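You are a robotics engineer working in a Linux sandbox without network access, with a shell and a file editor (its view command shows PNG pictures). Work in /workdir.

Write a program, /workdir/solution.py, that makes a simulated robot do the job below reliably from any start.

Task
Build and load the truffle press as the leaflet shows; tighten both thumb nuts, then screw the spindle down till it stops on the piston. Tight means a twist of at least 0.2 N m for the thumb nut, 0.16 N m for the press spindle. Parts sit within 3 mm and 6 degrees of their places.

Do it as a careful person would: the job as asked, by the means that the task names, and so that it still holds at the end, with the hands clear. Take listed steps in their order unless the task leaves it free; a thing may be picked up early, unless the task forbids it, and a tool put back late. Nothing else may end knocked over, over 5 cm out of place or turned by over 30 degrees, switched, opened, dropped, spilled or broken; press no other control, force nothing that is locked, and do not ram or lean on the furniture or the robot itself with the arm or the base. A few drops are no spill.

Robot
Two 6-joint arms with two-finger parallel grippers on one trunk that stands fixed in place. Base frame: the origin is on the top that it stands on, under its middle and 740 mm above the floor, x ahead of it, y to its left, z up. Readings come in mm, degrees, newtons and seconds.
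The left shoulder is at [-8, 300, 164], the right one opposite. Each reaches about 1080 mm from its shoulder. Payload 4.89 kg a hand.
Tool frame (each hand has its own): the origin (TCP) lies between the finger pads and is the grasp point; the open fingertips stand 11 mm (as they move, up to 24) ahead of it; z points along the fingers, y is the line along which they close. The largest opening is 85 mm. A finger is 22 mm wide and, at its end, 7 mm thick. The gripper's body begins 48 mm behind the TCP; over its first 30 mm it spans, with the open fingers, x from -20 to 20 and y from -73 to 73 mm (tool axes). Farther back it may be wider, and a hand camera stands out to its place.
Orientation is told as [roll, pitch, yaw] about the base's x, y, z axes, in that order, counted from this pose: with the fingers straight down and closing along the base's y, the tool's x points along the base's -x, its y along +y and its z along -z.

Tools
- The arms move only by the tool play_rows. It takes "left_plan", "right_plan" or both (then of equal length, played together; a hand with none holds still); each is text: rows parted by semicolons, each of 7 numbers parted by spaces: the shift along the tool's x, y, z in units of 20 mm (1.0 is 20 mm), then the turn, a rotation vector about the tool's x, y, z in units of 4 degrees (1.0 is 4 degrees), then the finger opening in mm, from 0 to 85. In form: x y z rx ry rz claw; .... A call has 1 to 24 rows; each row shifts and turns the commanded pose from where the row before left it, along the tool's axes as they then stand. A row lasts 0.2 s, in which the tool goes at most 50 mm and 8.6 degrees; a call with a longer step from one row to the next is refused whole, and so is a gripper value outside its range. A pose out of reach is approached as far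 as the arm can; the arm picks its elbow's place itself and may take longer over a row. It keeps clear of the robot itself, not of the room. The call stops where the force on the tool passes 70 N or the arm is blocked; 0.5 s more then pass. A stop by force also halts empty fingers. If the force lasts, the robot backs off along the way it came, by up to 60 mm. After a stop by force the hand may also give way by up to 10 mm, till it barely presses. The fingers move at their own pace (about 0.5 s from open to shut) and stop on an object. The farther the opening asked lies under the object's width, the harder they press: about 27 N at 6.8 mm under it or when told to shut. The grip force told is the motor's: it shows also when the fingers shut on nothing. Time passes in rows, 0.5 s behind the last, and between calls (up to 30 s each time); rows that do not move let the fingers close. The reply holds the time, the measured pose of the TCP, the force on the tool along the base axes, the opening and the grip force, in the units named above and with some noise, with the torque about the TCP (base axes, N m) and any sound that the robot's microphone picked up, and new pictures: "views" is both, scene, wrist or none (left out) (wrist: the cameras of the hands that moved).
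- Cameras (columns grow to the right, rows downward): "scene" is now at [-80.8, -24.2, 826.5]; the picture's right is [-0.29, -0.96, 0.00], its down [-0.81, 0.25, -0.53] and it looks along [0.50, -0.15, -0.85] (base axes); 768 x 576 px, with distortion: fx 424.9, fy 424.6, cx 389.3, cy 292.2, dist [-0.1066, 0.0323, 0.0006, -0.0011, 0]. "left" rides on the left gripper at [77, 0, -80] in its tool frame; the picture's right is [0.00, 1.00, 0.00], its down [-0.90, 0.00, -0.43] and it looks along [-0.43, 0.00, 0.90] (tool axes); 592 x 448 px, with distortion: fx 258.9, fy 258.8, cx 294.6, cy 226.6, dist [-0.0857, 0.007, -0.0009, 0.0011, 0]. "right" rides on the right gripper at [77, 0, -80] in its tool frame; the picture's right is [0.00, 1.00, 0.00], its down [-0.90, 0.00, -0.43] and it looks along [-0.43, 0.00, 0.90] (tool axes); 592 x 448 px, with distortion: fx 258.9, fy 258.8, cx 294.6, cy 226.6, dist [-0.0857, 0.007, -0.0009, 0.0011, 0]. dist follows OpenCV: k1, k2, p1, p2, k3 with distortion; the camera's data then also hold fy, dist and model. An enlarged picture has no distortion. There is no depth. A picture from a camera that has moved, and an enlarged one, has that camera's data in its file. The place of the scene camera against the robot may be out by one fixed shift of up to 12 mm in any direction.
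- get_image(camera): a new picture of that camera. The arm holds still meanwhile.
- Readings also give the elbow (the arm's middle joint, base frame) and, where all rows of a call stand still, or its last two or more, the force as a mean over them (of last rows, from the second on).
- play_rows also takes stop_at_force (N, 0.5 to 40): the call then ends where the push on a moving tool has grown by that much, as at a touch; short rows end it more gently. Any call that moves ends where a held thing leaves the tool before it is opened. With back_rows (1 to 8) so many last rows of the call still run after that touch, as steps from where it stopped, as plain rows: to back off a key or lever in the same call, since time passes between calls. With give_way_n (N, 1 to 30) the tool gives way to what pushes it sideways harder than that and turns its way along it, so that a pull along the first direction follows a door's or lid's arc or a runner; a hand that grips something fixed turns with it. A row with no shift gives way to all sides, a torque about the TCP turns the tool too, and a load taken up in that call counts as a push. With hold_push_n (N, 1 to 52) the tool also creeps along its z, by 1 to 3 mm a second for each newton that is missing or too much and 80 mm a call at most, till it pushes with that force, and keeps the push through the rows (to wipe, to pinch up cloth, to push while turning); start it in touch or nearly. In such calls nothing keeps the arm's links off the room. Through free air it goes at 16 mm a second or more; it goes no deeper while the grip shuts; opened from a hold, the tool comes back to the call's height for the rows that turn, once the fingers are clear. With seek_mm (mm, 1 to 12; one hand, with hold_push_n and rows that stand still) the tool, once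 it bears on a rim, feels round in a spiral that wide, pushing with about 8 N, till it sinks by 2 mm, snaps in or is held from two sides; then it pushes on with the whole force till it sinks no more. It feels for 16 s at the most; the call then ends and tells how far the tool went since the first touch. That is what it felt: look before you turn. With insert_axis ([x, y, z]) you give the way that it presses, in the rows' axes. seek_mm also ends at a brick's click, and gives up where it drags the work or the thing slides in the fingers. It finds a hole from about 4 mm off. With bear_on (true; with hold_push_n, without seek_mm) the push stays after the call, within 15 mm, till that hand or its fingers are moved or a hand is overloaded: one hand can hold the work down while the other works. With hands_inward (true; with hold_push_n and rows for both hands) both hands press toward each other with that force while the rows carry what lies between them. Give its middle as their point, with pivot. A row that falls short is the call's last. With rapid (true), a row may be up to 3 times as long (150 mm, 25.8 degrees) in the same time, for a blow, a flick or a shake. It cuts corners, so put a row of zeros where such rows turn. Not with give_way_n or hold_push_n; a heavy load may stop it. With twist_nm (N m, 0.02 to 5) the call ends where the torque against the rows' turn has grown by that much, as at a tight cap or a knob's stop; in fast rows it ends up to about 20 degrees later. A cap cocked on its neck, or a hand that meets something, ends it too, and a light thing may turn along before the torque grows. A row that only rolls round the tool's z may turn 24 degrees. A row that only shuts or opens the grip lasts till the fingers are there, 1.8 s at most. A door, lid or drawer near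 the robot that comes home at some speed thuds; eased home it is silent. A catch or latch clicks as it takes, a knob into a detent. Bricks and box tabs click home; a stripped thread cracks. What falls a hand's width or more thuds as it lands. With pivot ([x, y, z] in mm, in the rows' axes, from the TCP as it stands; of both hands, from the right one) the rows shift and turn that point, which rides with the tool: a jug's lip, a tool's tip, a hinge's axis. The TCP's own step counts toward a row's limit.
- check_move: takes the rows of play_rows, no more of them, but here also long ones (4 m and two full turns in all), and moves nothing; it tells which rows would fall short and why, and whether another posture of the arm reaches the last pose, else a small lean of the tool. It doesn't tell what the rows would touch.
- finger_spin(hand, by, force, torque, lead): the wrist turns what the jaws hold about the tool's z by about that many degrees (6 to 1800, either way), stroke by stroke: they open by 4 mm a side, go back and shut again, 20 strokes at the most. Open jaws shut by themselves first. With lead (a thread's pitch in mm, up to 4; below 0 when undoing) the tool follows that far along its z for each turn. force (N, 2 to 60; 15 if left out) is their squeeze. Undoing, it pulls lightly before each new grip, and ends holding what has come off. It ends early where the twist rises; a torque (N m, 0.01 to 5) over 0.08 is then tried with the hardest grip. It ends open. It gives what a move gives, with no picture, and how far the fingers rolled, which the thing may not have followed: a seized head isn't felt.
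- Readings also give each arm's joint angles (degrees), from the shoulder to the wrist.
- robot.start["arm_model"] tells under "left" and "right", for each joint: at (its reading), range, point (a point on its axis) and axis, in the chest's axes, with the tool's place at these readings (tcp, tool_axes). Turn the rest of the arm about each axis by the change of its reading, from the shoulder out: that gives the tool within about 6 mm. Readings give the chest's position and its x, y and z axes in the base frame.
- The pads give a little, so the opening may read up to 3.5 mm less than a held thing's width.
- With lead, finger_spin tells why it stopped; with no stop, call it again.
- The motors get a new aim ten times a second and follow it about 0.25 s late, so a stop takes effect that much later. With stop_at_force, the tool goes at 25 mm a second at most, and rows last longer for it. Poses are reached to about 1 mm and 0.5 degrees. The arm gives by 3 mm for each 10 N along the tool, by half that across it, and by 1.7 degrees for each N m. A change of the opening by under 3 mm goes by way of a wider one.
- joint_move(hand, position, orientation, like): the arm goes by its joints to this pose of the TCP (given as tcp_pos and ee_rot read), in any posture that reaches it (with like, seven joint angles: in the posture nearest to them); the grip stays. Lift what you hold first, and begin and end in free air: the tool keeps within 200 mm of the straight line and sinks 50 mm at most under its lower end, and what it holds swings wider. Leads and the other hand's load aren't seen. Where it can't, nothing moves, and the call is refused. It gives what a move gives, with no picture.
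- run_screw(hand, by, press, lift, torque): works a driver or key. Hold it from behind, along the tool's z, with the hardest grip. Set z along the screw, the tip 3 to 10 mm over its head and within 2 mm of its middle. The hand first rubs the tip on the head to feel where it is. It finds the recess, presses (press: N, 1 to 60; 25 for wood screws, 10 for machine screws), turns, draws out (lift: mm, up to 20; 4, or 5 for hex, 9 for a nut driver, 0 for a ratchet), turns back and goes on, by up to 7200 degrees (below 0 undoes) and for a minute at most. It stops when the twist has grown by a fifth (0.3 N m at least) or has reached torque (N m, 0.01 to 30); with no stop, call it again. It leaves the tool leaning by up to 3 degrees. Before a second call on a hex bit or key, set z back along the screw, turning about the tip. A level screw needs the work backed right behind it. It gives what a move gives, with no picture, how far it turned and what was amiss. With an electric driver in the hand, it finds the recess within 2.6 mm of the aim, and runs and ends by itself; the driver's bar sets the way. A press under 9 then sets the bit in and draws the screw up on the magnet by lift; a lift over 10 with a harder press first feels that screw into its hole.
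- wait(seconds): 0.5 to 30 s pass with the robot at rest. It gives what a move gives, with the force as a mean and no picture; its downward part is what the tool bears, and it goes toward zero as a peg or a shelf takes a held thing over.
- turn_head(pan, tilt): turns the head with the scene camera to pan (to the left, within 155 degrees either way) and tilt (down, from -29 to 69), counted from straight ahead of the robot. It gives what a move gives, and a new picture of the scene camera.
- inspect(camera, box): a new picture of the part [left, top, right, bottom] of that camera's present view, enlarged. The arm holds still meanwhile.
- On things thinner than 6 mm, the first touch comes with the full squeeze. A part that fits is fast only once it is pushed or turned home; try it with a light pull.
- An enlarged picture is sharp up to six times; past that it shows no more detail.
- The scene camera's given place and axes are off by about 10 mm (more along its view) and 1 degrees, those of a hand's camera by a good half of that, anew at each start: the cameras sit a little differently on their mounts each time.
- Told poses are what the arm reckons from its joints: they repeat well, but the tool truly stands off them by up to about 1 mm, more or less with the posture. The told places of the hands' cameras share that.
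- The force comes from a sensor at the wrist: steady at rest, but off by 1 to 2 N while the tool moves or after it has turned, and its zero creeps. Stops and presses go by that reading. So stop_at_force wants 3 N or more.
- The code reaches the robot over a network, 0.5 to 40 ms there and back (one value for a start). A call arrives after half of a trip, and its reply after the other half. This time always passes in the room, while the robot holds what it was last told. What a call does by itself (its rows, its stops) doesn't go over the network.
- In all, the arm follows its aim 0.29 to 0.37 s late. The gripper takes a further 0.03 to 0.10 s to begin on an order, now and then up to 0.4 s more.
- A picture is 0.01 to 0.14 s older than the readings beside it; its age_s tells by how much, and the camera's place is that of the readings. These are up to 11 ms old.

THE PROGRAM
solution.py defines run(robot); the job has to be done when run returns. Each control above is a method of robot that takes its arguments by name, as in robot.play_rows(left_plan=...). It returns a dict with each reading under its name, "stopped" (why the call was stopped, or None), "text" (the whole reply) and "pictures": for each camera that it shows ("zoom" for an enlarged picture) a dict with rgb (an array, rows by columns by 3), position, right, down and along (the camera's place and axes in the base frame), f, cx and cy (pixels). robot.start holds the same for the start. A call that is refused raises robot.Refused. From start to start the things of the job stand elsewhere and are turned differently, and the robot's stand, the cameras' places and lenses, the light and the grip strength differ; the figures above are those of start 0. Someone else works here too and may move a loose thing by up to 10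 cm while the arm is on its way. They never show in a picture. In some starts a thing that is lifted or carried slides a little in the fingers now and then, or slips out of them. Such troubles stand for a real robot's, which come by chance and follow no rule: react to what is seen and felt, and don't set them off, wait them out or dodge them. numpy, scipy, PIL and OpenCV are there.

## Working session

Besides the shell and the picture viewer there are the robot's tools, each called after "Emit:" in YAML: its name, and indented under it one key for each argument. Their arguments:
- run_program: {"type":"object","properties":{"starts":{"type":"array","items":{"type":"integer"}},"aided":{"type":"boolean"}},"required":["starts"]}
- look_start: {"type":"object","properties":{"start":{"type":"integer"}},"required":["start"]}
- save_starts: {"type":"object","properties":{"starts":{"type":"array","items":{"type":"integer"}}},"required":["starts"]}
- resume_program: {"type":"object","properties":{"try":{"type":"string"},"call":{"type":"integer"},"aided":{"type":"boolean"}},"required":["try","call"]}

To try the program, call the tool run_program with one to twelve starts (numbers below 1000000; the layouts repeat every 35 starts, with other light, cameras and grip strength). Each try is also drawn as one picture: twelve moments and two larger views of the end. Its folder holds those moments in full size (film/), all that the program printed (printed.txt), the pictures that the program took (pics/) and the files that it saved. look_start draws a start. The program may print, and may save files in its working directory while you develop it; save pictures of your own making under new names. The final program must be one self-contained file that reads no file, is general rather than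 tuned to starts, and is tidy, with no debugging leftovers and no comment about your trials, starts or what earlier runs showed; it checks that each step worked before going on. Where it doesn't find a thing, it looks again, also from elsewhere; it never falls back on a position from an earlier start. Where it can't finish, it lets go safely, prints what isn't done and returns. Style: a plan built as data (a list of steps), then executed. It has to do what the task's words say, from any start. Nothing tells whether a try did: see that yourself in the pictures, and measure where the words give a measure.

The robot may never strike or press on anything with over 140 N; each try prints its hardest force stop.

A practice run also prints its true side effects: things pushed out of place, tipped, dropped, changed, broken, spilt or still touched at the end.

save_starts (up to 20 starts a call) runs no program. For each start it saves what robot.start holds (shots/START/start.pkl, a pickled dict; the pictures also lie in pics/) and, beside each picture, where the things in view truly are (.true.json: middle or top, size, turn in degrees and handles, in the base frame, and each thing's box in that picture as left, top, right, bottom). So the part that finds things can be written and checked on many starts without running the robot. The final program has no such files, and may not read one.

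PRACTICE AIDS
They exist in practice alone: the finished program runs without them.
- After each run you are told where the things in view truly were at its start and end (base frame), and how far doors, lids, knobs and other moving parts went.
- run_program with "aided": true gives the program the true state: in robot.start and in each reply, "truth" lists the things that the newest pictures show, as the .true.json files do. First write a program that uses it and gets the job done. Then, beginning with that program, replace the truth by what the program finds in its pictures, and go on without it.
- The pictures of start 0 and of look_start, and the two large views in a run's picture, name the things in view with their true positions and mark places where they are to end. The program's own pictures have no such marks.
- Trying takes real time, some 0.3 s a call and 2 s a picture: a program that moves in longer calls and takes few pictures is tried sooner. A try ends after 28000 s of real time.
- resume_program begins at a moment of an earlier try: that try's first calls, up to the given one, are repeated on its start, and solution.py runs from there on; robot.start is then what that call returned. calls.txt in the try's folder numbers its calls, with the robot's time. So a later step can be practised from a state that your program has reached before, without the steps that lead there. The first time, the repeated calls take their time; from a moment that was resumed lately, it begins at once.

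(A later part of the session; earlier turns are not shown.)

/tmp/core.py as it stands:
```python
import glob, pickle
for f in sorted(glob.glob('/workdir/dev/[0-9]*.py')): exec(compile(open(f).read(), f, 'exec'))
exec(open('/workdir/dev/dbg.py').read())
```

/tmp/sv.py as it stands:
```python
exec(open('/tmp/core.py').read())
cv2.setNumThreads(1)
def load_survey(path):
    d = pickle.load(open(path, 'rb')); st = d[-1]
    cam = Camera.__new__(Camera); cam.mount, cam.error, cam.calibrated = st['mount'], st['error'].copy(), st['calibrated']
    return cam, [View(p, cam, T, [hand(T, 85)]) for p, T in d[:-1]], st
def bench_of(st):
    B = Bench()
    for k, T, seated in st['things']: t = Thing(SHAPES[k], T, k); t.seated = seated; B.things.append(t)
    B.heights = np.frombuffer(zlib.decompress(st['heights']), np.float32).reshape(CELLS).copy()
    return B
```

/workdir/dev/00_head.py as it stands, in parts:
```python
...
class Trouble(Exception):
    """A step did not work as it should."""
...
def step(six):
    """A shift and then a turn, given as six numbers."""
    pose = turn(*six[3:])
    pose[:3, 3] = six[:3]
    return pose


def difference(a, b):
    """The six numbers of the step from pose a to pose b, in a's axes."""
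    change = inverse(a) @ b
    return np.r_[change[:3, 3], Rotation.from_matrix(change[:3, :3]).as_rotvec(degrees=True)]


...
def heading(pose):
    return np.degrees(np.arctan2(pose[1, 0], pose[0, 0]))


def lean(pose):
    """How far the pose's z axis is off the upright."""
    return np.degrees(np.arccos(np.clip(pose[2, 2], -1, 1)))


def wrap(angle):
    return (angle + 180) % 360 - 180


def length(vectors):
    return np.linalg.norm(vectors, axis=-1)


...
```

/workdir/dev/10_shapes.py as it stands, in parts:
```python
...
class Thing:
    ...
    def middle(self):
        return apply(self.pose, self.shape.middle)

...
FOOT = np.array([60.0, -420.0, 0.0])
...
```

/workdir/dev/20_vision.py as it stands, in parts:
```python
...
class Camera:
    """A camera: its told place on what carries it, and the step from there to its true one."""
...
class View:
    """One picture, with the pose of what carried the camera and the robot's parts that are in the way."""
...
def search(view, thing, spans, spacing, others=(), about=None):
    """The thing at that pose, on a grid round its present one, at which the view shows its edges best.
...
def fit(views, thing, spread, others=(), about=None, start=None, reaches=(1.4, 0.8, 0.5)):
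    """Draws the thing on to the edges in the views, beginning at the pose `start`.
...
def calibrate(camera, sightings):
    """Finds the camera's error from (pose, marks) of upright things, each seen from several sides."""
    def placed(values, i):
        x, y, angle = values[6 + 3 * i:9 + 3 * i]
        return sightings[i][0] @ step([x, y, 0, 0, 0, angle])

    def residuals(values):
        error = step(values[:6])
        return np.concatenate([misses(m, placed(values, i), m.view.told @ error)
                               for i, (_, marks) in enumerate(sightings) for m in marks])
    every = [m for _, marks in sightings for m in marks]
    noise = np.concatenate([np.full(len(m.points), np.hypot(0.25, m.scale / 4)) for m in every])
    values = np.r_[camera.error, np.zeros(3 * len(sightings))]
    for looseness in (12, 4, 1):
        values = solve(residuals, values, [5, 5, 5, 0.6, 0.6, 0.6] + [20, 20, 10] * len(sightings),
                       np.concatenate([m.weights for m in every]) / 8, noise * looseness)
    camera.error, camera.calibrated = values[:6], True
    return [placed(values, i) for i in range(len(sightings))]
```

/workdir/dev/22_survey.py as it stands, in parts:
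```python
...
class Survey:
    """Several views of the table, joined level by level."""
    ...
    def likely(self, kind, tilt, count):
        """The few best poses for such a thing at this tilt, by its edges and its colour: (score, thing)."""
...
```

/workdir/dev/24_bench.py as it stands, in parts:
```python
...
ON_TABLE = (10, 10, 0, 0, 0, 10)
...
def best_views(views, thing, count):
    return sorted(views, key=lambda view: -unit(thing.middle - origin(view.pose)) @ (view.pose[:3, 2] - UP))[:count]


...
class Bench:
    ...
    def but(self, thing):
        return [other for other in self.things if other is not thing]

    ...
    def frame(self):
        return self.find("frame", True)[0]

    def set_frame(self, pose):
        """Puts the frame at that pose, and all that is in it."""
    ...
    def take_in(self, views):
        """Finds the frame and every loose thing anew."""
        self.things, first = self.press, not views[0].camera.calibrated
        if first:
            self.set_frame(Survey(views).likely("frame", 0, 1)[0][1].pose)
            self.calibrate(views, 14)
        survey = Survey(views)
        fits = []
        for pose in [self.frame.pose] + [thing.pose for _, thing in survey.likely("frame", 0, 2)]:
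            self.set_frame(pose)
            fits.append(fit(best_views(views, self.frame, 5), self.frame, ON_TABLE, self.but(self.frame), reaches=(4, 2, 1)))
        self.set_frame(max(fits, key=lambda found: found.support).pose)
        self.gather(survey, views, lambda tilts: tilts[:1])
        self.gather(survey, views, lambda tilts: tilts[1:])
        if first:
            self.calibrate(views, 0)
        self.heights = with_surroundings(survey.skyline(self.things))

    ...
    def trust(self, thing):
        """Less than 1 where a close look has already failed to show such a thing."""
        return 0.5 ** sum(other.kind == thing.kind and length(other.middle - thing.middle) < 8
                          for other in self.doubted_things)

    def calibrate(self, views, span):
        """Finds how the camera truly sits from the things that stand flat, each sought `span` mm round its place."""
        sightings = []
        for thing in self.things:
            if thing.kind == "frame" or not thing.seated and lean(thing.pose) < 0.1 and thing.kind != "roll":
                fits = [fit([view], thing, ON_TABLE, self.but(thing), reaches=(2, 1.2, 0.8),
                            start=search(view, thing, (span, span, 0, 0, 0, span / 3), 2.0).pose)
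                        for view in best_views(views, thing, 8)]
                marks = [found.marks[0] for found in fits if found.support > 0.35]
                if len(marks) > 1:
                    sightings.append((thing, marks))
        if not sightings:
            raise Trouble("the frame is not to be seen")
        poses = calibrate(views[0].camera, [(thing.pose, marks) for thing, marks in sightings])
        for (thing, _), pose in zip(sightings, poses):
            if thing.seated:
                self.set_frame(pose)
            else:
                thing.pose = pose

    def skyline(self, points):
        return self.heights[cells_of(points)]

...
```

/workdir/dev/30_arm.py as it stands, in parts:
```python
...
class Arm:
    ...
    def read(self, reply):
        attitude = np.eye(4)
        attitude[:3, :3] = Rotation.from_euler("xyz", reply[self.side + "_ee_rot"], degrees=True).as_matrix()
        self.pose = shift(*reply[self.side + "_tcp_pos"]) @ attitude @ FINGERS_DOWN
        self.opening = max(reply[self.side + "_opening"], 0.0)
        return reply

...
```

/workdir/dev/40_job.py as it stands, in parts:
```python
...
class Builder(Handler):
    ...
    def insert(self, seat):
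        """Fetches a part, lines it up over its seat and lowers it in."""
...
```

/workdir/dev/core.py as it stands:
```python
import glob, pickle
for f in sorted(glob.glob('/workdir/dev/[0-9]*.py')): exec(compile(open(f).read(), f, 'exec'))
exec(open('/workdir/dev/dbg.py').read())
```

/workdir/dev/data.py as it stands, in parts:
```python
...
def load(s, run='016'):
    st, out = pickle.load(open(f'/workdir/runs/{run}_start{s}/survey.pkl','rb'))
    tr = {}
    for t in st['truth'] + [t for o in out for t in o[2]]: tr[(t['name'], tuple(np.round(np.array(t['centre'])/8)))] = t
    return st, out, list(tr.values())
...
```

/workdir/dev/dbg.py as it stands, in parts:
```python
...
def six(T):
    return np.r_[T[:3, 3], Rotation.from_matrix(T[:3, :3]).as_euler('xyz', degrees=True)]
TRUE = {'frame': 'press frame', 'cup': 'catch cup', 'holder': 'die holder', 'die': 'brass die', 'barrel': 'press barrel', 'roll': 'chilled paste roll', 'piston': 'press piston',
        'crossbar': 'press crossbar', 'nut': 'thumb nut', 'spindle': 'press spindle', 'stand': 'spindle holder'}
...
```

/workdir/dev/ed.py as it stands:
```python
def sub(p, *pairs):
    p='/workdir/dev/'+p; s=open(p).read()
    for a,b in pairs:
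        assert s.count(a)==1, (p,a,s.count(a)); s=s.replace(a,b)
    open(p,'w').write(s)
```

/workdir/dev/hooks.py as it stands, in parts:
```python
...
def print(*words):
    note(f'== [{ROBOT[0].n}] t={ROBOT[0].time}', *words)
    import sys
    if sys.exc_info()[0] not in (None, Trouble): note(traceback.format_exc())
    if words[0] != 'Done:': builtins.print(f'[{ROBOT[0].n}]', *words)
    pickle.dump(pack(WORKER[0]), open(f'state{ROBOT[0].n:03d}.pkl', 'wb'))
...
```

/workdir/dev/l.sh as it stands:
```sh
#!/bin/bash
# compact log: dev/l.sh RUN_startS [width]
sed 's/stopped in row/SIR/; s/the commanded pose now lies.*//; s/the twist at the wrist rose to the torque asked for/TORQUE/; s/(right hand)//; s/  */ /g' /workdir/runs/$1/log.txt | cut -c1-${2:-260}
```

View /tmp/a.png

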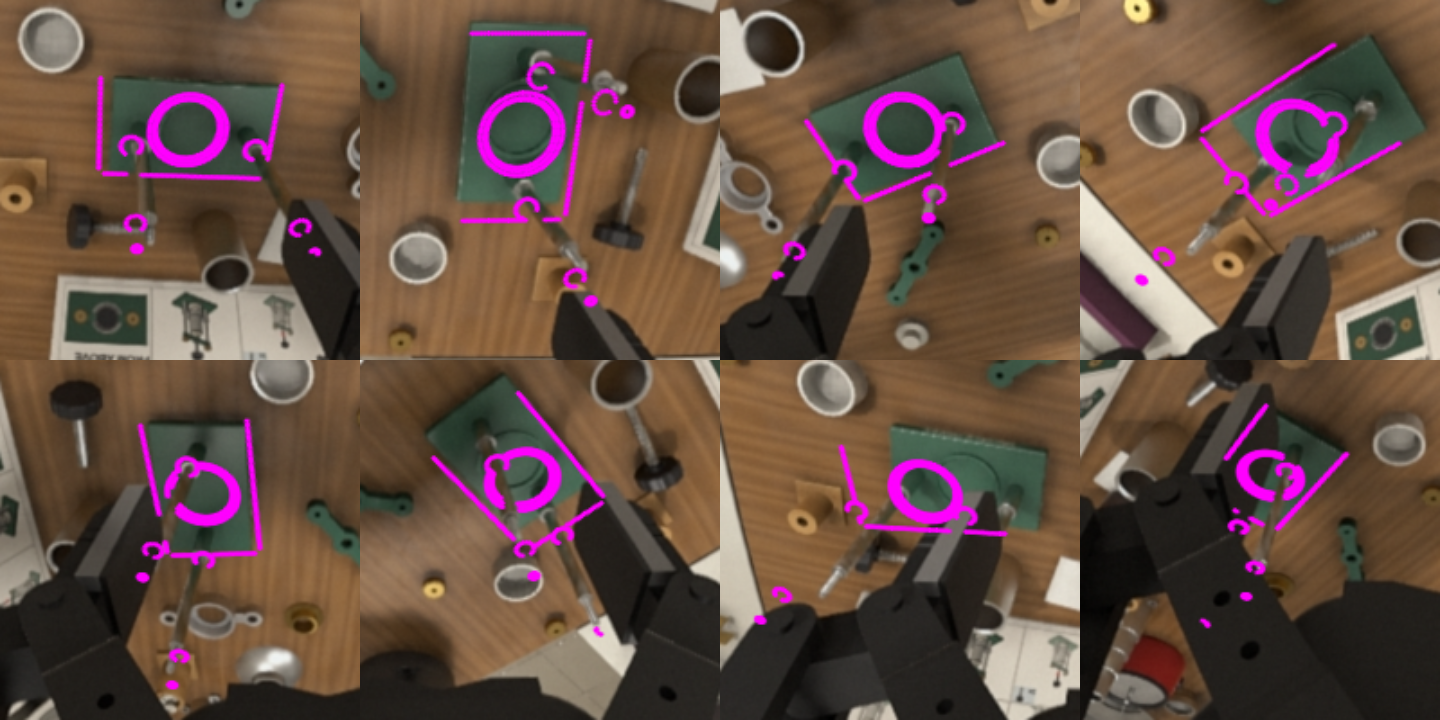

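```bash
cd /workdir; cat dev/ed.py; python3 - <<'E'
import sys; sys.path.insert(0,'/workdir/dev')
from ed import sub
sub('dev/24_bench.py',
('''            self.calibrate(views, 14)
''','''            for span in (36, 16, 8):
                self.calibrate(views, span)
'''),
('''        if first:
            self.calibrate(views, 0)
''','''        if first:
            views[0].camera.calibrated = self.calibrate(views, 0) > 5
'''),
('''        """Finds how the camera truly sits from the things that stand flat, each sought `span` mm round its place."""
        sightings = []
        for thing in self.things:
            if thing.kind == "frame" or not thing.seated and lean(thing.pose) < 0.1 and thing.kind != "roll":
                fits = [fit([view], thing, ON_TABLE, self.but(thing), reaches=(2, 1.2, 0.8),
                            start=search(view, thing, (span, span, 0, 0, 0, span / 3), 2.0).pose)
                        for view in best_views(views, thing, 8)]
''','''        """Finds how the camera truly sits from the things that stand flat, each sought `span` mm round its place.

        Tells how many things it went by.
        """
        sightings, spacing = [], max(span / 9, 2.0)
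        spread = np.maximum(ON_TABLE, (span, span, span, span / 12, span / 12, 0))
        for thing in self.things:
            if thing.kind == "frame" or not thing.seated and lean(thing.pose) < 0.1 and thing.kind != "roll":
                fits = [fit([view], thing, spread, self.but(thing), reaches=(spacing, 0.6 * spacing, 1.2, 0.8),
                            start=search(view, thing, (span, span, 0.7 * span, 0, 0, span / 4), spacing).pose)
                        for view in best_views(views, thing, 8)]
'''),
('''                thing.pose = pose

    def skyline''','''                thing.pose = pose
        return len(sightings)

    def skyline'''))
sub('dev/20_vision.py',
('[5, 5, 5, 0.6, 0.6, 0.6]','[6, 6, 12, 0.6, 0.6, 0.6]'),
('    camera.error, camera.calibrated = values[:6], True\n','    camera.error = values[:6]\n'))
E
cat > /tmp/t51.py <<'E'
exec(open('/tmp/sv.py').read())
import sys
rng = np.random.default_rng(int(sys.argv[1]))
paths = [sorted(glob.glob(d + '/survey0*.pkl'))[0] for d in sorted(glob.glob('/workdir/runs/02[36]_start*')) if glob.glob(d + '/survey0*.pkl')]
for path in paths[::-1][int(sys.argv[1]) % 2::2]:
    cam, views, st = load_survey(path); d = os.path.dirname(path)
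    ref = pickle.load(open([p for p in sorted(glob.glob(d + '/state*.pkl'))][1], 'rb'))
    true = cam.mount @ step(ref['error'])
    out = ''
    for trial in range(3):
        err = np.zeros(6) if trial == 0 else rng.normal(size=6) * [1, 1, 1, 1, 1, 1]
        if trial: err = err / length(err) * 4.5 * np.array([4, 4, 8, .5, .5, .5])
        mount = cam.mount if trial == 0 else true @ inverse(step(err))
        c = Camera.__new__(Camera); c.mount, c.error, c.calibrated = mount, np.zeros(6), False
        for v in views: v.told = v.in_the_way[0].pose @ mount; v.camera = c
        B = bench_of(st); t0 = time.time()
        B.set_frame(Survey(views).likely("frame", 0, 1)[0][1].pose)
        out += f'\n   err {np.round(err, 1)}'
        try:
            for span in (36, 16, 8):
                B.calibrate(views, span); e = difference(true, mount @ step(c.error)); out += f' | {length(e[:3]):.1f} {length(e[3:]):.2f}'
        except Trouble as t: out += ' FAIL'
        if trial == 0:
            out += f' {c.error}'
            if 'start11' in path: true = mount @ step(c.error)
        out += f' {time.time() - t0:.0f}s'
    print(path[14:], out, flush=True)
E
(timeout 560 python3 /tmp/t51.py 0 > /tmp/o0.txt 2>&1 &) ; timeout 560 python3 /tmp/t51.py 1 > /tmp/o1.txt 2>&1; sleep 10; cut -c1-250 /tmp/o0.txt /tmp/o1.txt
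```

```text
def sub(p, *pairs):
    p='/workdir/dev/'+p; s=open(p).read()
    for a,b in pairs:
        assert s.count(a)==1, (p,a,s.count(a)); s=s.replace(a,b)
    open(p,'w').write(s)
026_start8/survey034.pkl 
   err [0. 0. 0. 0. 0. 0.] | 0.3 0.04 | 0.2 0.08 | 0.3 0.05 [ 2.53  3.2  -1.14 -0.47 -0.12  1.13] 15s
   err [ 2.4 -2.5 24.7  0.3 -1.3  0.9] FAIL 3s
   err [ 10.4   7.6 -11.2  -1.3  -0.6   0. ] | 3.1 0.35 | 0.5 0.05 | 0.5 0.06 15s
026_start5/survey034.pkl 
   err [0. 0. 0. 0. 0. 0.] | 1.8 0.17 | 1.1 0.16 | 1.5 0.17 [-0.49 -1.26 -2.9  -0.35  0.75  0.63] 13s
   err [-14.9  -1.4 -15.9  -0.6  -0.4  -0.3] | 2.4 0.23 | 1.2 0.15 | 1.2 0.13 14s
   err [ 3.8  9.7 -2.4  1.6 -0.8  0.4] | 5.3 0.72 | 1.0 0.22 | 0.1 0.08 13s
026_start12/survey034.pkl 
   err [0. 0. 0. 0. 0. 0.] | 1.2 0.10 | 1.3 0.18 | 1.3 0.19 [ 0.81 -6.7   9.5  -0.67  0.16 -0.22] 13s
   err [ 10.3   1.1 -17.   -1.3  -0.7   0.3] | 3.9 0.52 | 1.7 0.23 | 1.4 0.20 13s
   err [-14.6  -3.   -4.6   1.    0.4   0.6] | 3.3 0.49 | 1.0 0.16 | 1.2 0.20 13s
026_start6/survey034.pkl 
   err [0. 0. 0. 0. 0. 0.] | 0.8 0.06 | 0.8 0.09 | 0.8 0.09 [ 3.27 -1.5  -8.24 -0.05 -0.21 -0.2 ] 15s
   err [ 3.3  7.8  6.3 -1.5  1.1  0.5] | 10.6 1.28 | 5.2 0.62 | 1.0 0.12 15s
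   err [-9.   9.8 12.3  0.6  0.1  1.1] | 2.0 0.27 | 0.7 0.07 | 0.7 0.06 13s
026_start13/survey034.pkl 
   err [0. 0. 0. 0. 0. 0.] | 0.5 0.05 | 0.6 0.11 | 0.6 0.11 [ 1.38 -2.44  4.85 -0.46  0.39 -0.51] 14s
   err [-11.9  -2.6 -15.5   1.2   0.1  -0.6] | 3.2 0.50 | 0.8 0.15 | 0.8 0.13 14s
   err [-7.6 -2.5  0.2 -0.3  1.6  1.2] | 2.5 0.28 | 0.7 0.13 | 0.7 0.12 16s
026_start11/survey034.pkl 
   err [0. 0. 0. 0. 0. 0.] | 7.3 0.48 | 16.9 0.71 | 17.7 0.89 [ -4.88  10.38 -20.74  -0.24   0.27  -0.52] 13s
   err [-14.6 -10.2  -1.9  -0.3   0.1   0.1] | 1.4 0.17 | 0.7 0.09 | 1.1 0.13 13s
   err [11.5 -6.1 -4.1  1.4  0.4  0.5] | 1.9 0.23 | 0.6 0.08 | 0.5 0.08 13s
Traceback (most recent call last):
  File "/tmp/t51.py", line 7, in <module>
    ref = pickle.load(open([p for p in sorted(glob.glob(d + '/state*.pkl'))][1], 'rb'))
                           ~~~~~~~~~~~~~~~~~~~~~~~~~~~~~~~~~~~~~~~~~~~~~~~~~^^^
IndexError: list index out of rangeTraceback (most recent call last):
  File "<stdin>", line 3, in <module>
  File "/workdir/dev/ed.py", line 2, in sub
    p='/workdir/dev/'+p; s=open(p).read()
                           ~~~~^^^
FileNotFoundError: [Errno 2] No such file or directory: '/workdir/dev/dev/24_bench.py'
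```

```bash
cd /workdir; python3 - <<'E'
import sys; sys.path.insert(0,'/workdir/dev')
from ed import sub
sub('24_bench.py',
('''            self.calibrate(views, 14)
''','''            for span in (36, 18, 8):
                self.calibrate(views, span)
'''),
('''        if first:
            self.calibrate(views, 0)
''','''        if first:
            views[0].camera.calibrated = self.calibrate(views, 0) > 5
'''),
('''        """Finds how the camera truly sits from the things that stand flat, each sought `span` mm round its place."""
        sightings = []
        for thing in self.things:
            if thing.kind == "frame" or not thing.seated and lean(thing.pose) < 0.1 and thing.kind != "roll":
                fits = [fit([view], thing, ON_TABLE, self.but(thing), reaches=(2, 1.2, 0.8),
                            start=search(view, thing, (span, span, 0, 0, 0, span / 3), 2.0).pose)
                        for view in best_views(views, thing, 8)]
''','''        """Finds how the camera truly sits from the things that stand flat, each sought `span` mm round its place.

        Tells how many things it went by.
        """
        sightings, spacing = [], max(span / 9, 2.0)
        spread = np.maximum(ON_TABLE, (span, span, span, span / 12, span / 12, 0))
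        for thing in self.things:
            if thing.kind == "frame" or not thing.seated and lean(thing.pose) < 0.1 and thing.kind != "roll":
                fits = [fit([view], thing, spread, self.but(thing), reaches=(spacing, 1.2, 0.8),
                            start=search(view, thing, (span, span, 0.8 * span, 0, 0, span / 4), spacing).pose)
                        for view in best_views(views, thing, 8)]
'''),
('''                thing.pose = pose

    def skyline''','''                thing.pose = pose
        return len(sightings)

    def skyline'''))
sub('20_vision.py',
('[5, 5, 5, 0.6, 0.6, 0.6]','[6, 6, 12, 0.6, 0.6, 0.6]'),
('    camera.error, camera.calibrated = values[:6], True\n','    camera.error = values[:6]\n'))
E
sed -i 's/(36, 16, 8)/(36, 18, 8)/; s/\[4, 4, 8, .5, .5, .5\]/[5, 5, 11, .5, .5, .5]/; s/if glob.glob(d + .\/survey0\*.pkl.)\]/if len(glob.glob(d + "\/state*.pkl")) > 1]/' /tmp/t51.py
(timeout 560 python3 /tmp/t51.py 0 > /tmp/o0.txt 2>&1 &) ; timeout 560 python3 /tmp/t51.py 1 > /tmp/o1.txt 2>&1; sleep 10; cut -c1-250 /tmp/o0.txt /tmp/o1.txt
```

```text
026_start8/survey034.pkl 
   err [0. 0. 0. 0. 0. 0.] | 0.4 0.05 | 0.4 0.05 | 0.3 0.05 [ 2.58  3.18 -1.11 -0.47 -0.14  1.14] 53s
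   err [ 3.  -3.2 33.9  0.3 -1.3  0.9] FAIL 5s
   err [ 13.    9.5 -15.4  -1.3  -0.6   0. ] | 1.3 0.13 | 0.4 0.07 | 0.4 0.08 48s
026_start5/survey034.pkl 
   err [0. 0. 0. 0. 0. 0.] | 1.8 0.20 | 1.6 0.19 | 1.7 0.18 [-0.86 -0.62 -2.97 -0.27  0.8   0.63] 42s
   err [-18.6  -1.7 -21.9  -0.6  -0.4  -0.3] | 2.1 0.23 | 1.7 0.21 | 1.8 0.19 33s
   err [ 4.8 12.2 -3.3  1.6 -0.8  0.4] | 1.3 0.23 | 0.7 0.10 | 0.6 0.08 25s
026_start12/survey034.pkl 
   err [0. 0. 0. 0. 0. 0.] | 1.2 0.19 | 1.2 0.20 | 1.2 0.19 [ 0.97 -6.73  9.41 -0.68  0.14 -0.22] 25s
   err [ 12.9   1.3 -23.3  -1.3  -0.7   0.3] | 0.7 0.13 | 1.4 0.21 | 1.2 0.20 26s
   err [-18.2  -3.8  -6.3   1.    0.4   0.6] | 1.3 0.22 | 1.3 0.20 | 1.1 0.19 27s
023_start9/survey034.pkl 
   err [0. 0. 0. 0. 0. 0.] | 0.3 0.03 | 0.4 0.07 | 0.4 0.06 [ 0.92  3.24  2.43 -0.22 -0.45  0.19] 23s
   err [-5.5 -1.1 14.5  1.3 -1.1  1.3] | 0.7 0.12 | 0.4 0.07 | 0.4 0.06 26s
   err [10.4  6.   4.5 -0.2  1.1  1.5] | 0.9 0.11 | 0.5 0.09 | 0.4 0.06 28s
023_start2/survey034.pkl 
   err [0. 0. 0. 0. 0. 0.] | 0.8 0.11 | 1.0 0.14 | 0.9 0.13 [-0.39 -2.98 -4.55 -0.4  -0.31 -0.06] 28s
   err [15.3 11.2  6.7 -1.  -0.   0.6] | 0.4 0.06 | 0.9 0.12 | 0.9 0.13 28s
   err [-13.9   4.3  10.2   0.8  -1.3  -0.7] | 0.8 0.12 | 0.8 0.13 | 0.5 0.09 26s
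023_start10/survey034.pkl 
   err [0. 0. 0. 0. 0. 0.] | 0.9 0.16 | 1.0 0.16 | 1.0 0.16 [-4.24 -3.64  0.44 -0.62  0.05  0.22] 28s
   err [ -4.4 -11.8  38.5  -0.5   0.3  -0.3] | 13.2 0.42 | 0.8 0.11 | 0.9 0.14 17s
   err [11.3  9.4  9.9 -1.6  0.   0.5] | 1.5 0.17 | 0.9 0.14 | 0.9 0.14 27s
art1/survey028.pkl 
   err [0. 0. 0. 0. 0. 0.] | 2.4 0.17 | 0.8 0.08 | 0.5 0.07 [-0.39  0.55  8.3   0.1  -0.23 -0.26] 18s
   err [ 6.5 -4.  23.5 -1.1 -0.5  0.8] | 5.9 0.46 | 2.4 0.21 | 1.1 0.10 18s
   err [ 0.4 15.   2.8 -0.6 -0.4 -1. ] | 1.7 0.14 | 0.4 0.08 | 0.4 0.06 19s
026_start6/survey034.pkl 
   err [0. 0. 0. 0. 0. 0.] | 0.8 0.09 | 0.8 0.08 | 0.8 0.08 [ 3.44 -1.46 -8.24 -0.05 -0.24 -0.19] 51s
   err [ 4.1  9.7  8.6 -1.5  1.1  0.5] | 5.2 0.61 | 1.2 0.16 | 0.9 0.11 45s
   err [-11.3  12.2  16.9   0.6   0.1   1.1] | 0.6 0.16 | 0.6 0.06 | 0.5 0.04 41s
026_start13/survey034.pkl 
   err [0. 0. 0. 0. 0. 0.] | 0.5 0.12 | 0.6 0.13 | 0.6 0.13 [ 1.18 -2.49  4.89 -0.48  0.4  -0.52] 38s
   err [-14.8  -3.3 -21.4   1.2   0.1  -0.6] | 0.7 0.15 | 0.7 0.15 | 0.7 0.14 28s
   err [-9.5 -3.1  0.2 -0.3  1.6  1.2] | 1.4 0.20 | 0.6 0.14 | 0.6 0.13 28s
026_start11/survey034.pkl 
   err [0. 0. 0. 0. 0. 0.] | 17.6 0.96 | 17.7 0.90 | 17.8 0.91 [ -5.06  10.32 -20.78  -0.24   0.3   -0.52] 24s
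   err [-18.2 -12.7  -2.6  -0.3   0.1   0.1] | 0.5 0.07 | 0.6 0.08 | 0.6 0.08 24s
   err [14.4 -7.6 -5.7  1.4  0.4  0.5] | 1.1 0.18 | 0.2 0.03 | 0.3 0.03 24s
023_start3/survey034.pkl 
   err [0. 0. 0. 0. 0. 0.] | 1.0 0.15 | 0.7 0.10 | 0.7 0.11 [ 3.37 -2.2  -9.48  0.45  0.14 -0.7 ] 26s
   err [ -5.2 -16.6   3.7   0.1  -1.2  -0.7] | 0.4 0.11 | 0.5 0.08 | 0.6 0.09 23s
   err [ -1.5 -19.6  -4.5   0.2   0.1  -1.1] | 0.6 0.09 | 0.7 0.09 | 0.6 0.09 20s
023_start15/survey034.pkl 
   err [0. 0. 0. 0. 0. 0.] | 0.6 0.09 | 0.7 0.12 | 0.8 0.14 [-1.45 -2.78  5.25 -0.01 -0.15  0.28] 23s
   err [ 8.1 12.2  9.7 -1.1  1.  -0.7] | 0.8 0.10 | 0.7 0.12 | 0.7 0.13 26s
   err [  9.4 -11.5  21.5  -0.   -1.3  -0.3] | 0.8 0.12 | 0.5 0.10 | 0.6 0.11 27s
023_start1/survey028.pkl 
   err [0. 0. 0. 0. 0. 0.] | 0.8 0.06 | 0.4 0.08 | 0.4 0.08 [-0.18  0.61  8.58  0.09 -0.26 -0.26] 27s
   err [  0.8   3.9 -30.6  -1.6   0.3  -0.7] | 1.5 0.16 | 0.5 0.08 | 0.5 0.09 25s
   err [  2.4   7.6 -36.5   0.3   1.2  -0.3] | 1.0 0.07 | 0.4 0.07 | 0.4 0.09 28s
```

```bash
cd /workdir
cat > /tmp/t52.py <<'E'
exec(open('/tmp/sv.py').read())
path = '/workdir/runs/026_start8/survey034.pkl'
cam, views, st = load_survey(path); d = os.path.dirname(path)
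ref = pickle.load(open([p for p in sorted(glob.glob(d + '/state*.pkl'))][1], 'rb'))
true = cam.mount @ step(ref['error'])
for err in ([3, -3.2, 33.9, .3, -1.3, .9], [3, -3.2, 25, .3, -1.3, .9]):
    mount = true @ inverse(step(np.array(err)))
    c = Camera.__new__(Camera); c.mount, c.error, c.calibrated = mount, np.zeros(6), False
    for v in views: v.told = v.in_the_way[0].pose @ mount; v.camera = c
    B = bench_of(st); print('scene', six(B.frame.pose))
    for s, t in Survey(views).likely("frame", 0, 4): print(round(s, 3), six(t.pose))
    for span in (36, 18, 8):
        B.calibrate(views, span); e = difference(true, mount @ step(c.error)); print(e)
for p in sorted(glob.glob('/workdir/runs/02[356]_start*')):
    S = sorted(glob.glob(p + '/state*.pkl'))
    if len(S) > 1:
        a, b = (pickle.load(open(x, 'rb'))['things'][0][1] for x in S[:2]); print(p[-11:], six(a) - six(b))
E
python3 /tmp/t52.py
```

```text
scene [ 394. -264.    0.    0.    0.   90.]
0.146 [ 378. -222.    0.    0.    0.   95.]
0.145 [ 416. -268.    0.    0.    0.   85.]
0.134 [ 398. -214.    0.    0.    0.   95.]
0.133 [ 418. -288.    0.    0.    0.  160.]
[-3.18 -4.2  -3.86  0.14  0.56 -1.03]
[-0.18 -0.35 -0.26 -0.08  0.02  0.05]
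[-0.3  -0.18 -0.21 -0.05  0.03  0.01]
scene [ 394. -264.    0.    0.    0.   90.]
0.149 [ 400. -224.    0.    0.    0.   95.]
0.149 [ 378. -228.    0.    0.    0.   95.]
0.146 [ 418. -276.    0.    0.    0.   55.]
0.135 [ 400. -256.    0.    0.    0.   95.]Traceback (most recent call last):
  File "/tmp/t52.py", line 13, in <module>
    B.calibrate(views, span); e = difference(true, mount @ step(c.error)); print(e)
    ~~~~~~~~~~~^^^^^^^^^^^^^
  File "/workdir/dev/24_bench.py", line 125, in calibrate
    raise Trouble("the frame is not to be seen")
Trouble: the frame is not to be seen
```

```bash
cd /workdir; cat > /tmp/t53.py <<'E'
exec(open('/tmp/sv.py').read())
for p in sorted(glob.glob('/workdir/runs/02[356]_start*')):
    S = sorted(glob.glob(p + '/state*.pkl'))
    if len(S) > 1:
        a, b = (pickle.load(open(x, 'rb'))['things'][0][1] for x in S[:2]); print(p[-11:], (six(a) - six(b))[[0, 1, 5]])
# start pictures (left arm not yet moved)
for s in range(20):
    st = pickle.load(open(f'/workdir/shots/{s}/start.pkl', 'rb'))
    import json
    tr = json.load(open(glob.glob(f'/workdir/shots/{s}/pics/*scene.true.json')[0]))
    tr = tr if isinstance(tr, list) else tr.get('things', tr)
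    f = [t for t in tr if t['name'] == 'press frame']
    pic = st['pictures']['scene']
    L = Survey([View(pic, Camera(pic, np.eye(4)), np.eye(4))]).likely("frame", 0, 2)
    if f: print(s, f[0]['centre'], [(round(sc, 2), np.round(t.middle[:2] - f[0]['centre'][:2]), round(wrap(2 * (heading(t.pose) - f[0]['yaw'])) / 2)) for sc, t in L])
E
python3 /tmp/t53.py
```

```text
/023_start0 [-11.98  -7.11   0.06]
/023_start1 [ 12.16 -21.7   36.22]
023_start10 [-66.15  27.91 286.47]
023_start15 [ 6.25  9.76 -2.09]
/023_start2 [10.44 27.43  3.28]
/023_start3 [-79.79  33.61 279.7 ]
/023_start9 [35.54 -7.31  0.12]
/025_start1 [ 12.25 -21.75  36.09]
025_start43 [ 8.82 -4.88  0.14]
/025_start7 [-2.4   6.84 -0.37]
026_start11 [ 4.92 -2.09  5.59]
026_start12 [-11.91  -5.24   9.87]
026_start13 [-16.07  -7.33   0.94]
/026_start5 [-48.79  27.56 -89.4 ]
/026_start6 [ 2.1   0.45 -0.01]
/026_start8 [ 4.45 -9.13  0.11]
0 [390.0, -255.0, 95.0] [(0.21, array([-12.,  -7.]), 0), (0.13, array([-10.,  13.]), 0)]
1 [201.0, -433.0, 95.0] [(0.07, array([ 15., -21.]), 34), (0.07, array([ 43., -65.]), 39)]
2 [399.0, -246.0, 95.0] [(0.18, array([11., 28.]), 3), (0.14, array([-9., 32.]), 3)]
3 [493.0, -510.0, 95.0] [(0.1, array([-81.,  32.]), -75), (0.08, array([-83.,  -8.]), 20)]
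4 [390.0, -255.0, 95.0] [(0.2, array([-6., 29.]), 0), (0.14, array([-28.,  31.]), 5)]
5 [475.0, -293.0, 95.0] [(0.11, array([-49.,  27.]), -90), (0.1, array([-53., -25.]), 85)]
6 [390.0, -255.0, 95.0] [(0.22, array([0., 1.]), 0), (0.13, array([20.,  5.]), 15)]
7 [380.0, -243.0, 95.0] [(0.21, array([-2.,  7.]), 0), (0.14, array([-22.,   9.]), 5)]
8 [390.0, -255.0, 95.0] [(0.2, array([ 4., -7.]), 0), (0.16, array([-16.,  -9.]), 5)]
9 [340.0, -255.0, 95.0] [(0.21, array([36., -7.]), 0), (0.16, array([16., -9.]), 10)]
10 [496.0, -496.0, 95.0] [(0.1, array([-64.,  28.]), -74), (0.08, array([-62., -14.]), -44)]
11 [390.0, -205.0, 95.0] [(0.2, array([ 4., -7.]), 5), (0.13, array([-16.,  -5.]), 5)]
12 [390.0, -455.0, 95.0] [(0.13, array([-18.,  -5.]), 30), (0.12, array([-40.,  29.]), 75)]
13 [350.0, -285.0, 95.0] [(0.18, array([-16.,  -7.]), 1), (0.11, array([28., 23.]), 36)]
14 [390.0, -255.0, 95.0] [(0.21, array([-14.,   7.]), 0), (0.13, array([-36.,   5.]), 5)]
15 [368.0, -342.0, 95.0] [(0.23, array([ 6., 10.]), -2), (0.13, array([-14.,  12.]), -2)]
16 [390.0, -205.0, 95.0] [(0.21, array([6., 5.]), 0), (0.12, array([24., 17.]), -15)]
17 [368.0, -449.0, 95.0] [(0.11, array([42., 43.]), 35), (0.1, array([20., 45.]), 45)]
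18 [514.0, -210.0, 95.0] [(0.05, array([ -96., -226.]), 57), (0.04, array([-120., -178.]), 37)]
19 [425.0, -500.0, 95.0] [(0.12, array([-15.,  12.]), -32), (0.1, array([-23.,  32.]), -52)]
```

```bash
cd /workdir; python3 - <<'E'
import sys; sys.path.insert(0,'/workdir/dev')
from ed import sub
sub('24_bench.py',
('''            self.set_frame(Survey(views).likely("frame", 0, 1)[0][1].pose)
            for span in (36, 18, 8):
                self.calibrate(views, span)
''','''            self.calibrate_by_frame(views)
'''),
('''    def calibrate(self, views, span):
''','''    def calibrate_by_frame(self, views):
        """Closes in on the frame's place and the camera's error together, from one likely place after another."""
        for _, guess in Survey(views).likely("frame", 0, 5):
            views[0].camera.error = np.zeros(6)
            self.set_frame(guess.pose)
            if all(self.calibrate(views, span) for span in (36, 18, 8)):
                return
        raise Trouble("the frame is not to be seen")

    def calibrate(self, views, span):
'''),
('''            raise Trouble("the frame is not to be seen")
        poses''','''            return 0
        poses'''))
E
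cat > /tmp/t54.py <<'E'
exec(open('/tmp/sv.py').read())
import json
for s in range(20):
    seen = {}
    for f in glob.glob(f'/workdir/shots/{s}/pics/*.true.json'):
        tr = json.load(open(f)); tr = tr if isinstance(tr, list) else tr.get('things', tr)
        for t in tr:
            if t['name'] in TRUE.values(): seen[t['name'], tuple(t['centre'])] = t
    L = sorted((length(np.array(t['centre'][:2]) - FOOT[:2]), t['name'].split()[-1], t['centre'][:2]) for t in seen.values())
    st = pickle.load(open(f'/workdir/shots/{s}/start.pkl', 'rb'))
    print(s, len(L), st['right_joint angles'][0], [(int(r), n, c) for r, n, c in L if r < 230], [(int(length(c)), n) for r, n, c in L if length(c) < 170])
E
python3 /tmp/t54.py; dev/l.sh 026_start13 200 | grep -E "SURVEY|==" | sed -n 8,30p | cut -c1-200
```

```text
0 11 -93.8 [(167, 'crossbar', [222.0, -376.0]), (207, 'die', [179.0, -250.0])] []
1 11 -30.7 [(141, 'frame', [201.0, -433.0]), (186, 'spindle', [171.0, -270.0])] []
2 11 -73.4 [(152, 'nut', [205.0, -468.0]), (209, 'cup', [226.0, -293.0])] []
3 11 -88.4 [(140, 'nut', [128.0, -543.0]), (171, 'crossbar', [225.0, -465.0]), (195, 'nut', [255.0, -414.0]), (205, 'die', [254.0, -351.0]), (226, 'piston', [122.0, -638.0])] []
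4 11 -35.5 [(219, 'spindle', [279.0, -417.0])] []
5 11 -73.1 [(158, 'nut', [193.0, -333.0]), (223, 'nut', [267.0, -336.0])] []
6 11 -72.6 [(183, 'cup', [159.0, -265.0]), (198, 'spindle', [246.0, -488.0])] []
7 12 -28.6 [(198, 'piston', [100.0, -226.0]), (203, 'cup', [260.0, -381.0]), (225, 'roll', [246.0, -293.0])] []
8 12 -27.8 [(174, 'nut', [234.0, -438.0]), (215, 'cup', [160.0, -229.0])] []
9 10 -38.1 [(156, 'crossbar', [152.0, -293.0])] [(122, 'die')]
10 11 -88.4 [(156, 'nut', [216.0, -423.0]), (179, 'nut', [231.0, -474.0])] []
11 11 -37.1 [(203, 'nut', [219.0, -293.0])] [(162, 'piston')]
12 11 -88.6 [(177, 'cup', [237.0, -423.0]), (198, 'holder', [156.0, -246.0]), (217, 'die', [250.0, -526.0])] []
13 11 -75.2 [(105, 'nut', [152.0, -368.0]), (205, 'crossbar', [183.0, -256.0]), (216, 'spindle', [257.0, -510.0]), (229, 'piston', [289.0, -407.0])] [(115, 'die')]
14 11 -39.9 [(165, 'spindle', [224.0, -398.0]), (203, 'cup', [159.0, -242.0]), (217, 'nut', [227.0, -281.0])] [(110, 'die')]
15 11 -93.4 [(119, 'die', [171.0, -376.0]), (127, 'nut', [185.0, -444.0]), (203, 'nut', [207.0, -280.0]), (222, 'piston', [116.0, -205.0])] []
16 11 -42.8 [(170, 'nut', [200.0, -323.0])] [(162, 'cup')]
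17 11 -73.6 [(146, 'piston', [184.0, -342.0]), (189, 'crossbar', [243.0, -468.0])] []
18 10 -38.5 [] []
19 11 -88.4 [(144, 'die', [178.0, -504.0]), (152, 'cup', [209.0, -389.0]), (218, 'holder', [244.0, -302.0])] []
== [114] t=212.8 Done: barrel on the die
== [133] t=246.3 Done: paste roll in the barrel
== [164] t=306.9 Done: piston on the roll
== [198] t=369.1 Done: crossbar on the posts
== [219] t=403.7 Done: first thumb nut on its stud
== [236] t=588.4 Done: first thumb nut tight
 SURVEY[306] 10 views 8s cam [ 1.01 -1.92 4.82 -0.36 0.44 -0.48] frame [ 349 -285 95]; stand [ 410 -425 20]; nut [ 152 -368 8]; spindle [ 238 -170 16] t78
 SURVEY[375] 10 views 8s cam [ 1.01 -1.92 4.82 -0.36 0.44 -0.48] frame [ 349 -285 95]; stand [ 410 -425 20]; nut [ 152 -368 8]; spindle [ 240 -170 16] t78
 SURVEY[468] 10 views 8s cam [ 1.01 -1.92 4.82 -0.36 0.44 -0.48] frame [ 349 -285 95]; stand [ 410 -425 20]; nut [ 152 -368 8]; spindle [ 240 -171 16] t79
 SURVEY[537] 10 views 8s cam [ 1.01 -1.92 4.82 -0.36 0.44 -0.48] frame [ 349 -285 95]; stand [ 410 -425 20]; nut [ 152 -368 8]; spindle [ 239 -170 16] t78
== [537] t=953.9 Trouble: the nut can't be gripped as it must be
 SURVEY[569] 10 views 7s cam [ 1.01 -1.92 4.82 -0.36 0.44 -0.48] frame [ 349 -284 95]; stand [ 410 -425 20]; nut [ 152 -367 8]; spindle [ 239 -170 17] t78
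 SURVEY[638] 10 views 8s cam [ 1.01 -1.92 4.82 -0.36 0.44 -0.48] frame [ 349 -284 95]; stand [ 410 -425 20]; nut [ 152 -367 8]; spindle [ 239 -170 17] t79
== [674] t=1128.7 Trouble: something is under the spindle
 SURVEY[707] 10 views 8s cam [ 1.01 -1.92 4.82 -0.36 0.44 -0.48] frame [ 349 -285 95]; stand [ 410 -425 20]; nut [ 152 -367 8]; spindle [ 237 -165 16] t77
 SURVEY[800] 10 views 6s cam [ 1.01 -1.92 4.82 -0.36 0.44 -0.48] frame [ 349 -285 95]; stand [ 410 -425 20]; nut [ 152 -368 8]; spindle [ 240 -160 15] t76
== [828] t=1289.9 Trouble: the spindle is not where it should be
 SURVEY[861] 10 views 8s cam [ 1.01 -1.92 4.82 -0.36 0.44 -0.48] frame [ 349 -284 95]; stand [ 410 -425 20]; nut [ 152 -368 8]; spindle [ 353 -178 16] t75
 SURVEY[930] 10 views 7s cam [ 1.01 -1.92 4.82 -0.36 0.44 -0.48] frame [ 349 -285 95]; stand [ 410 -425 20]; nut [ 152 -367 8]; spindle [ 329 -150 16] t77
 SURVEY[999] 10 views 7s cam [ 1.01 -1.92 4.82 -0.36 0.44 -0.48] frame [ 349 -285 95]; stand [ 410 -425 20]; nut [ 152 -368 8]; spindle [ 329 -150 16] t77
 SURVEY[1068] 10 views 8s cam [ 1.01 -1.92 4.82 -0.36 0.44 -0.48] frame [ 349 -285 95]; stand [ 410 -425 20]; nut [ 152 -368 8]; spindle [ 329 -151 16] t78
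 SURVEY[1137] 10 views 8s cam [ 1.01 -1.92 4.82 -0.36 0.44 -0.48] frame [ 349 -285 95]; stand [ 410 -425 20]; nut [ 152 -368 8]; spindle [ 329 -150 16] t78
== [1137] t=1678.3 Trouble: the nut can't be gripped as it must be
```

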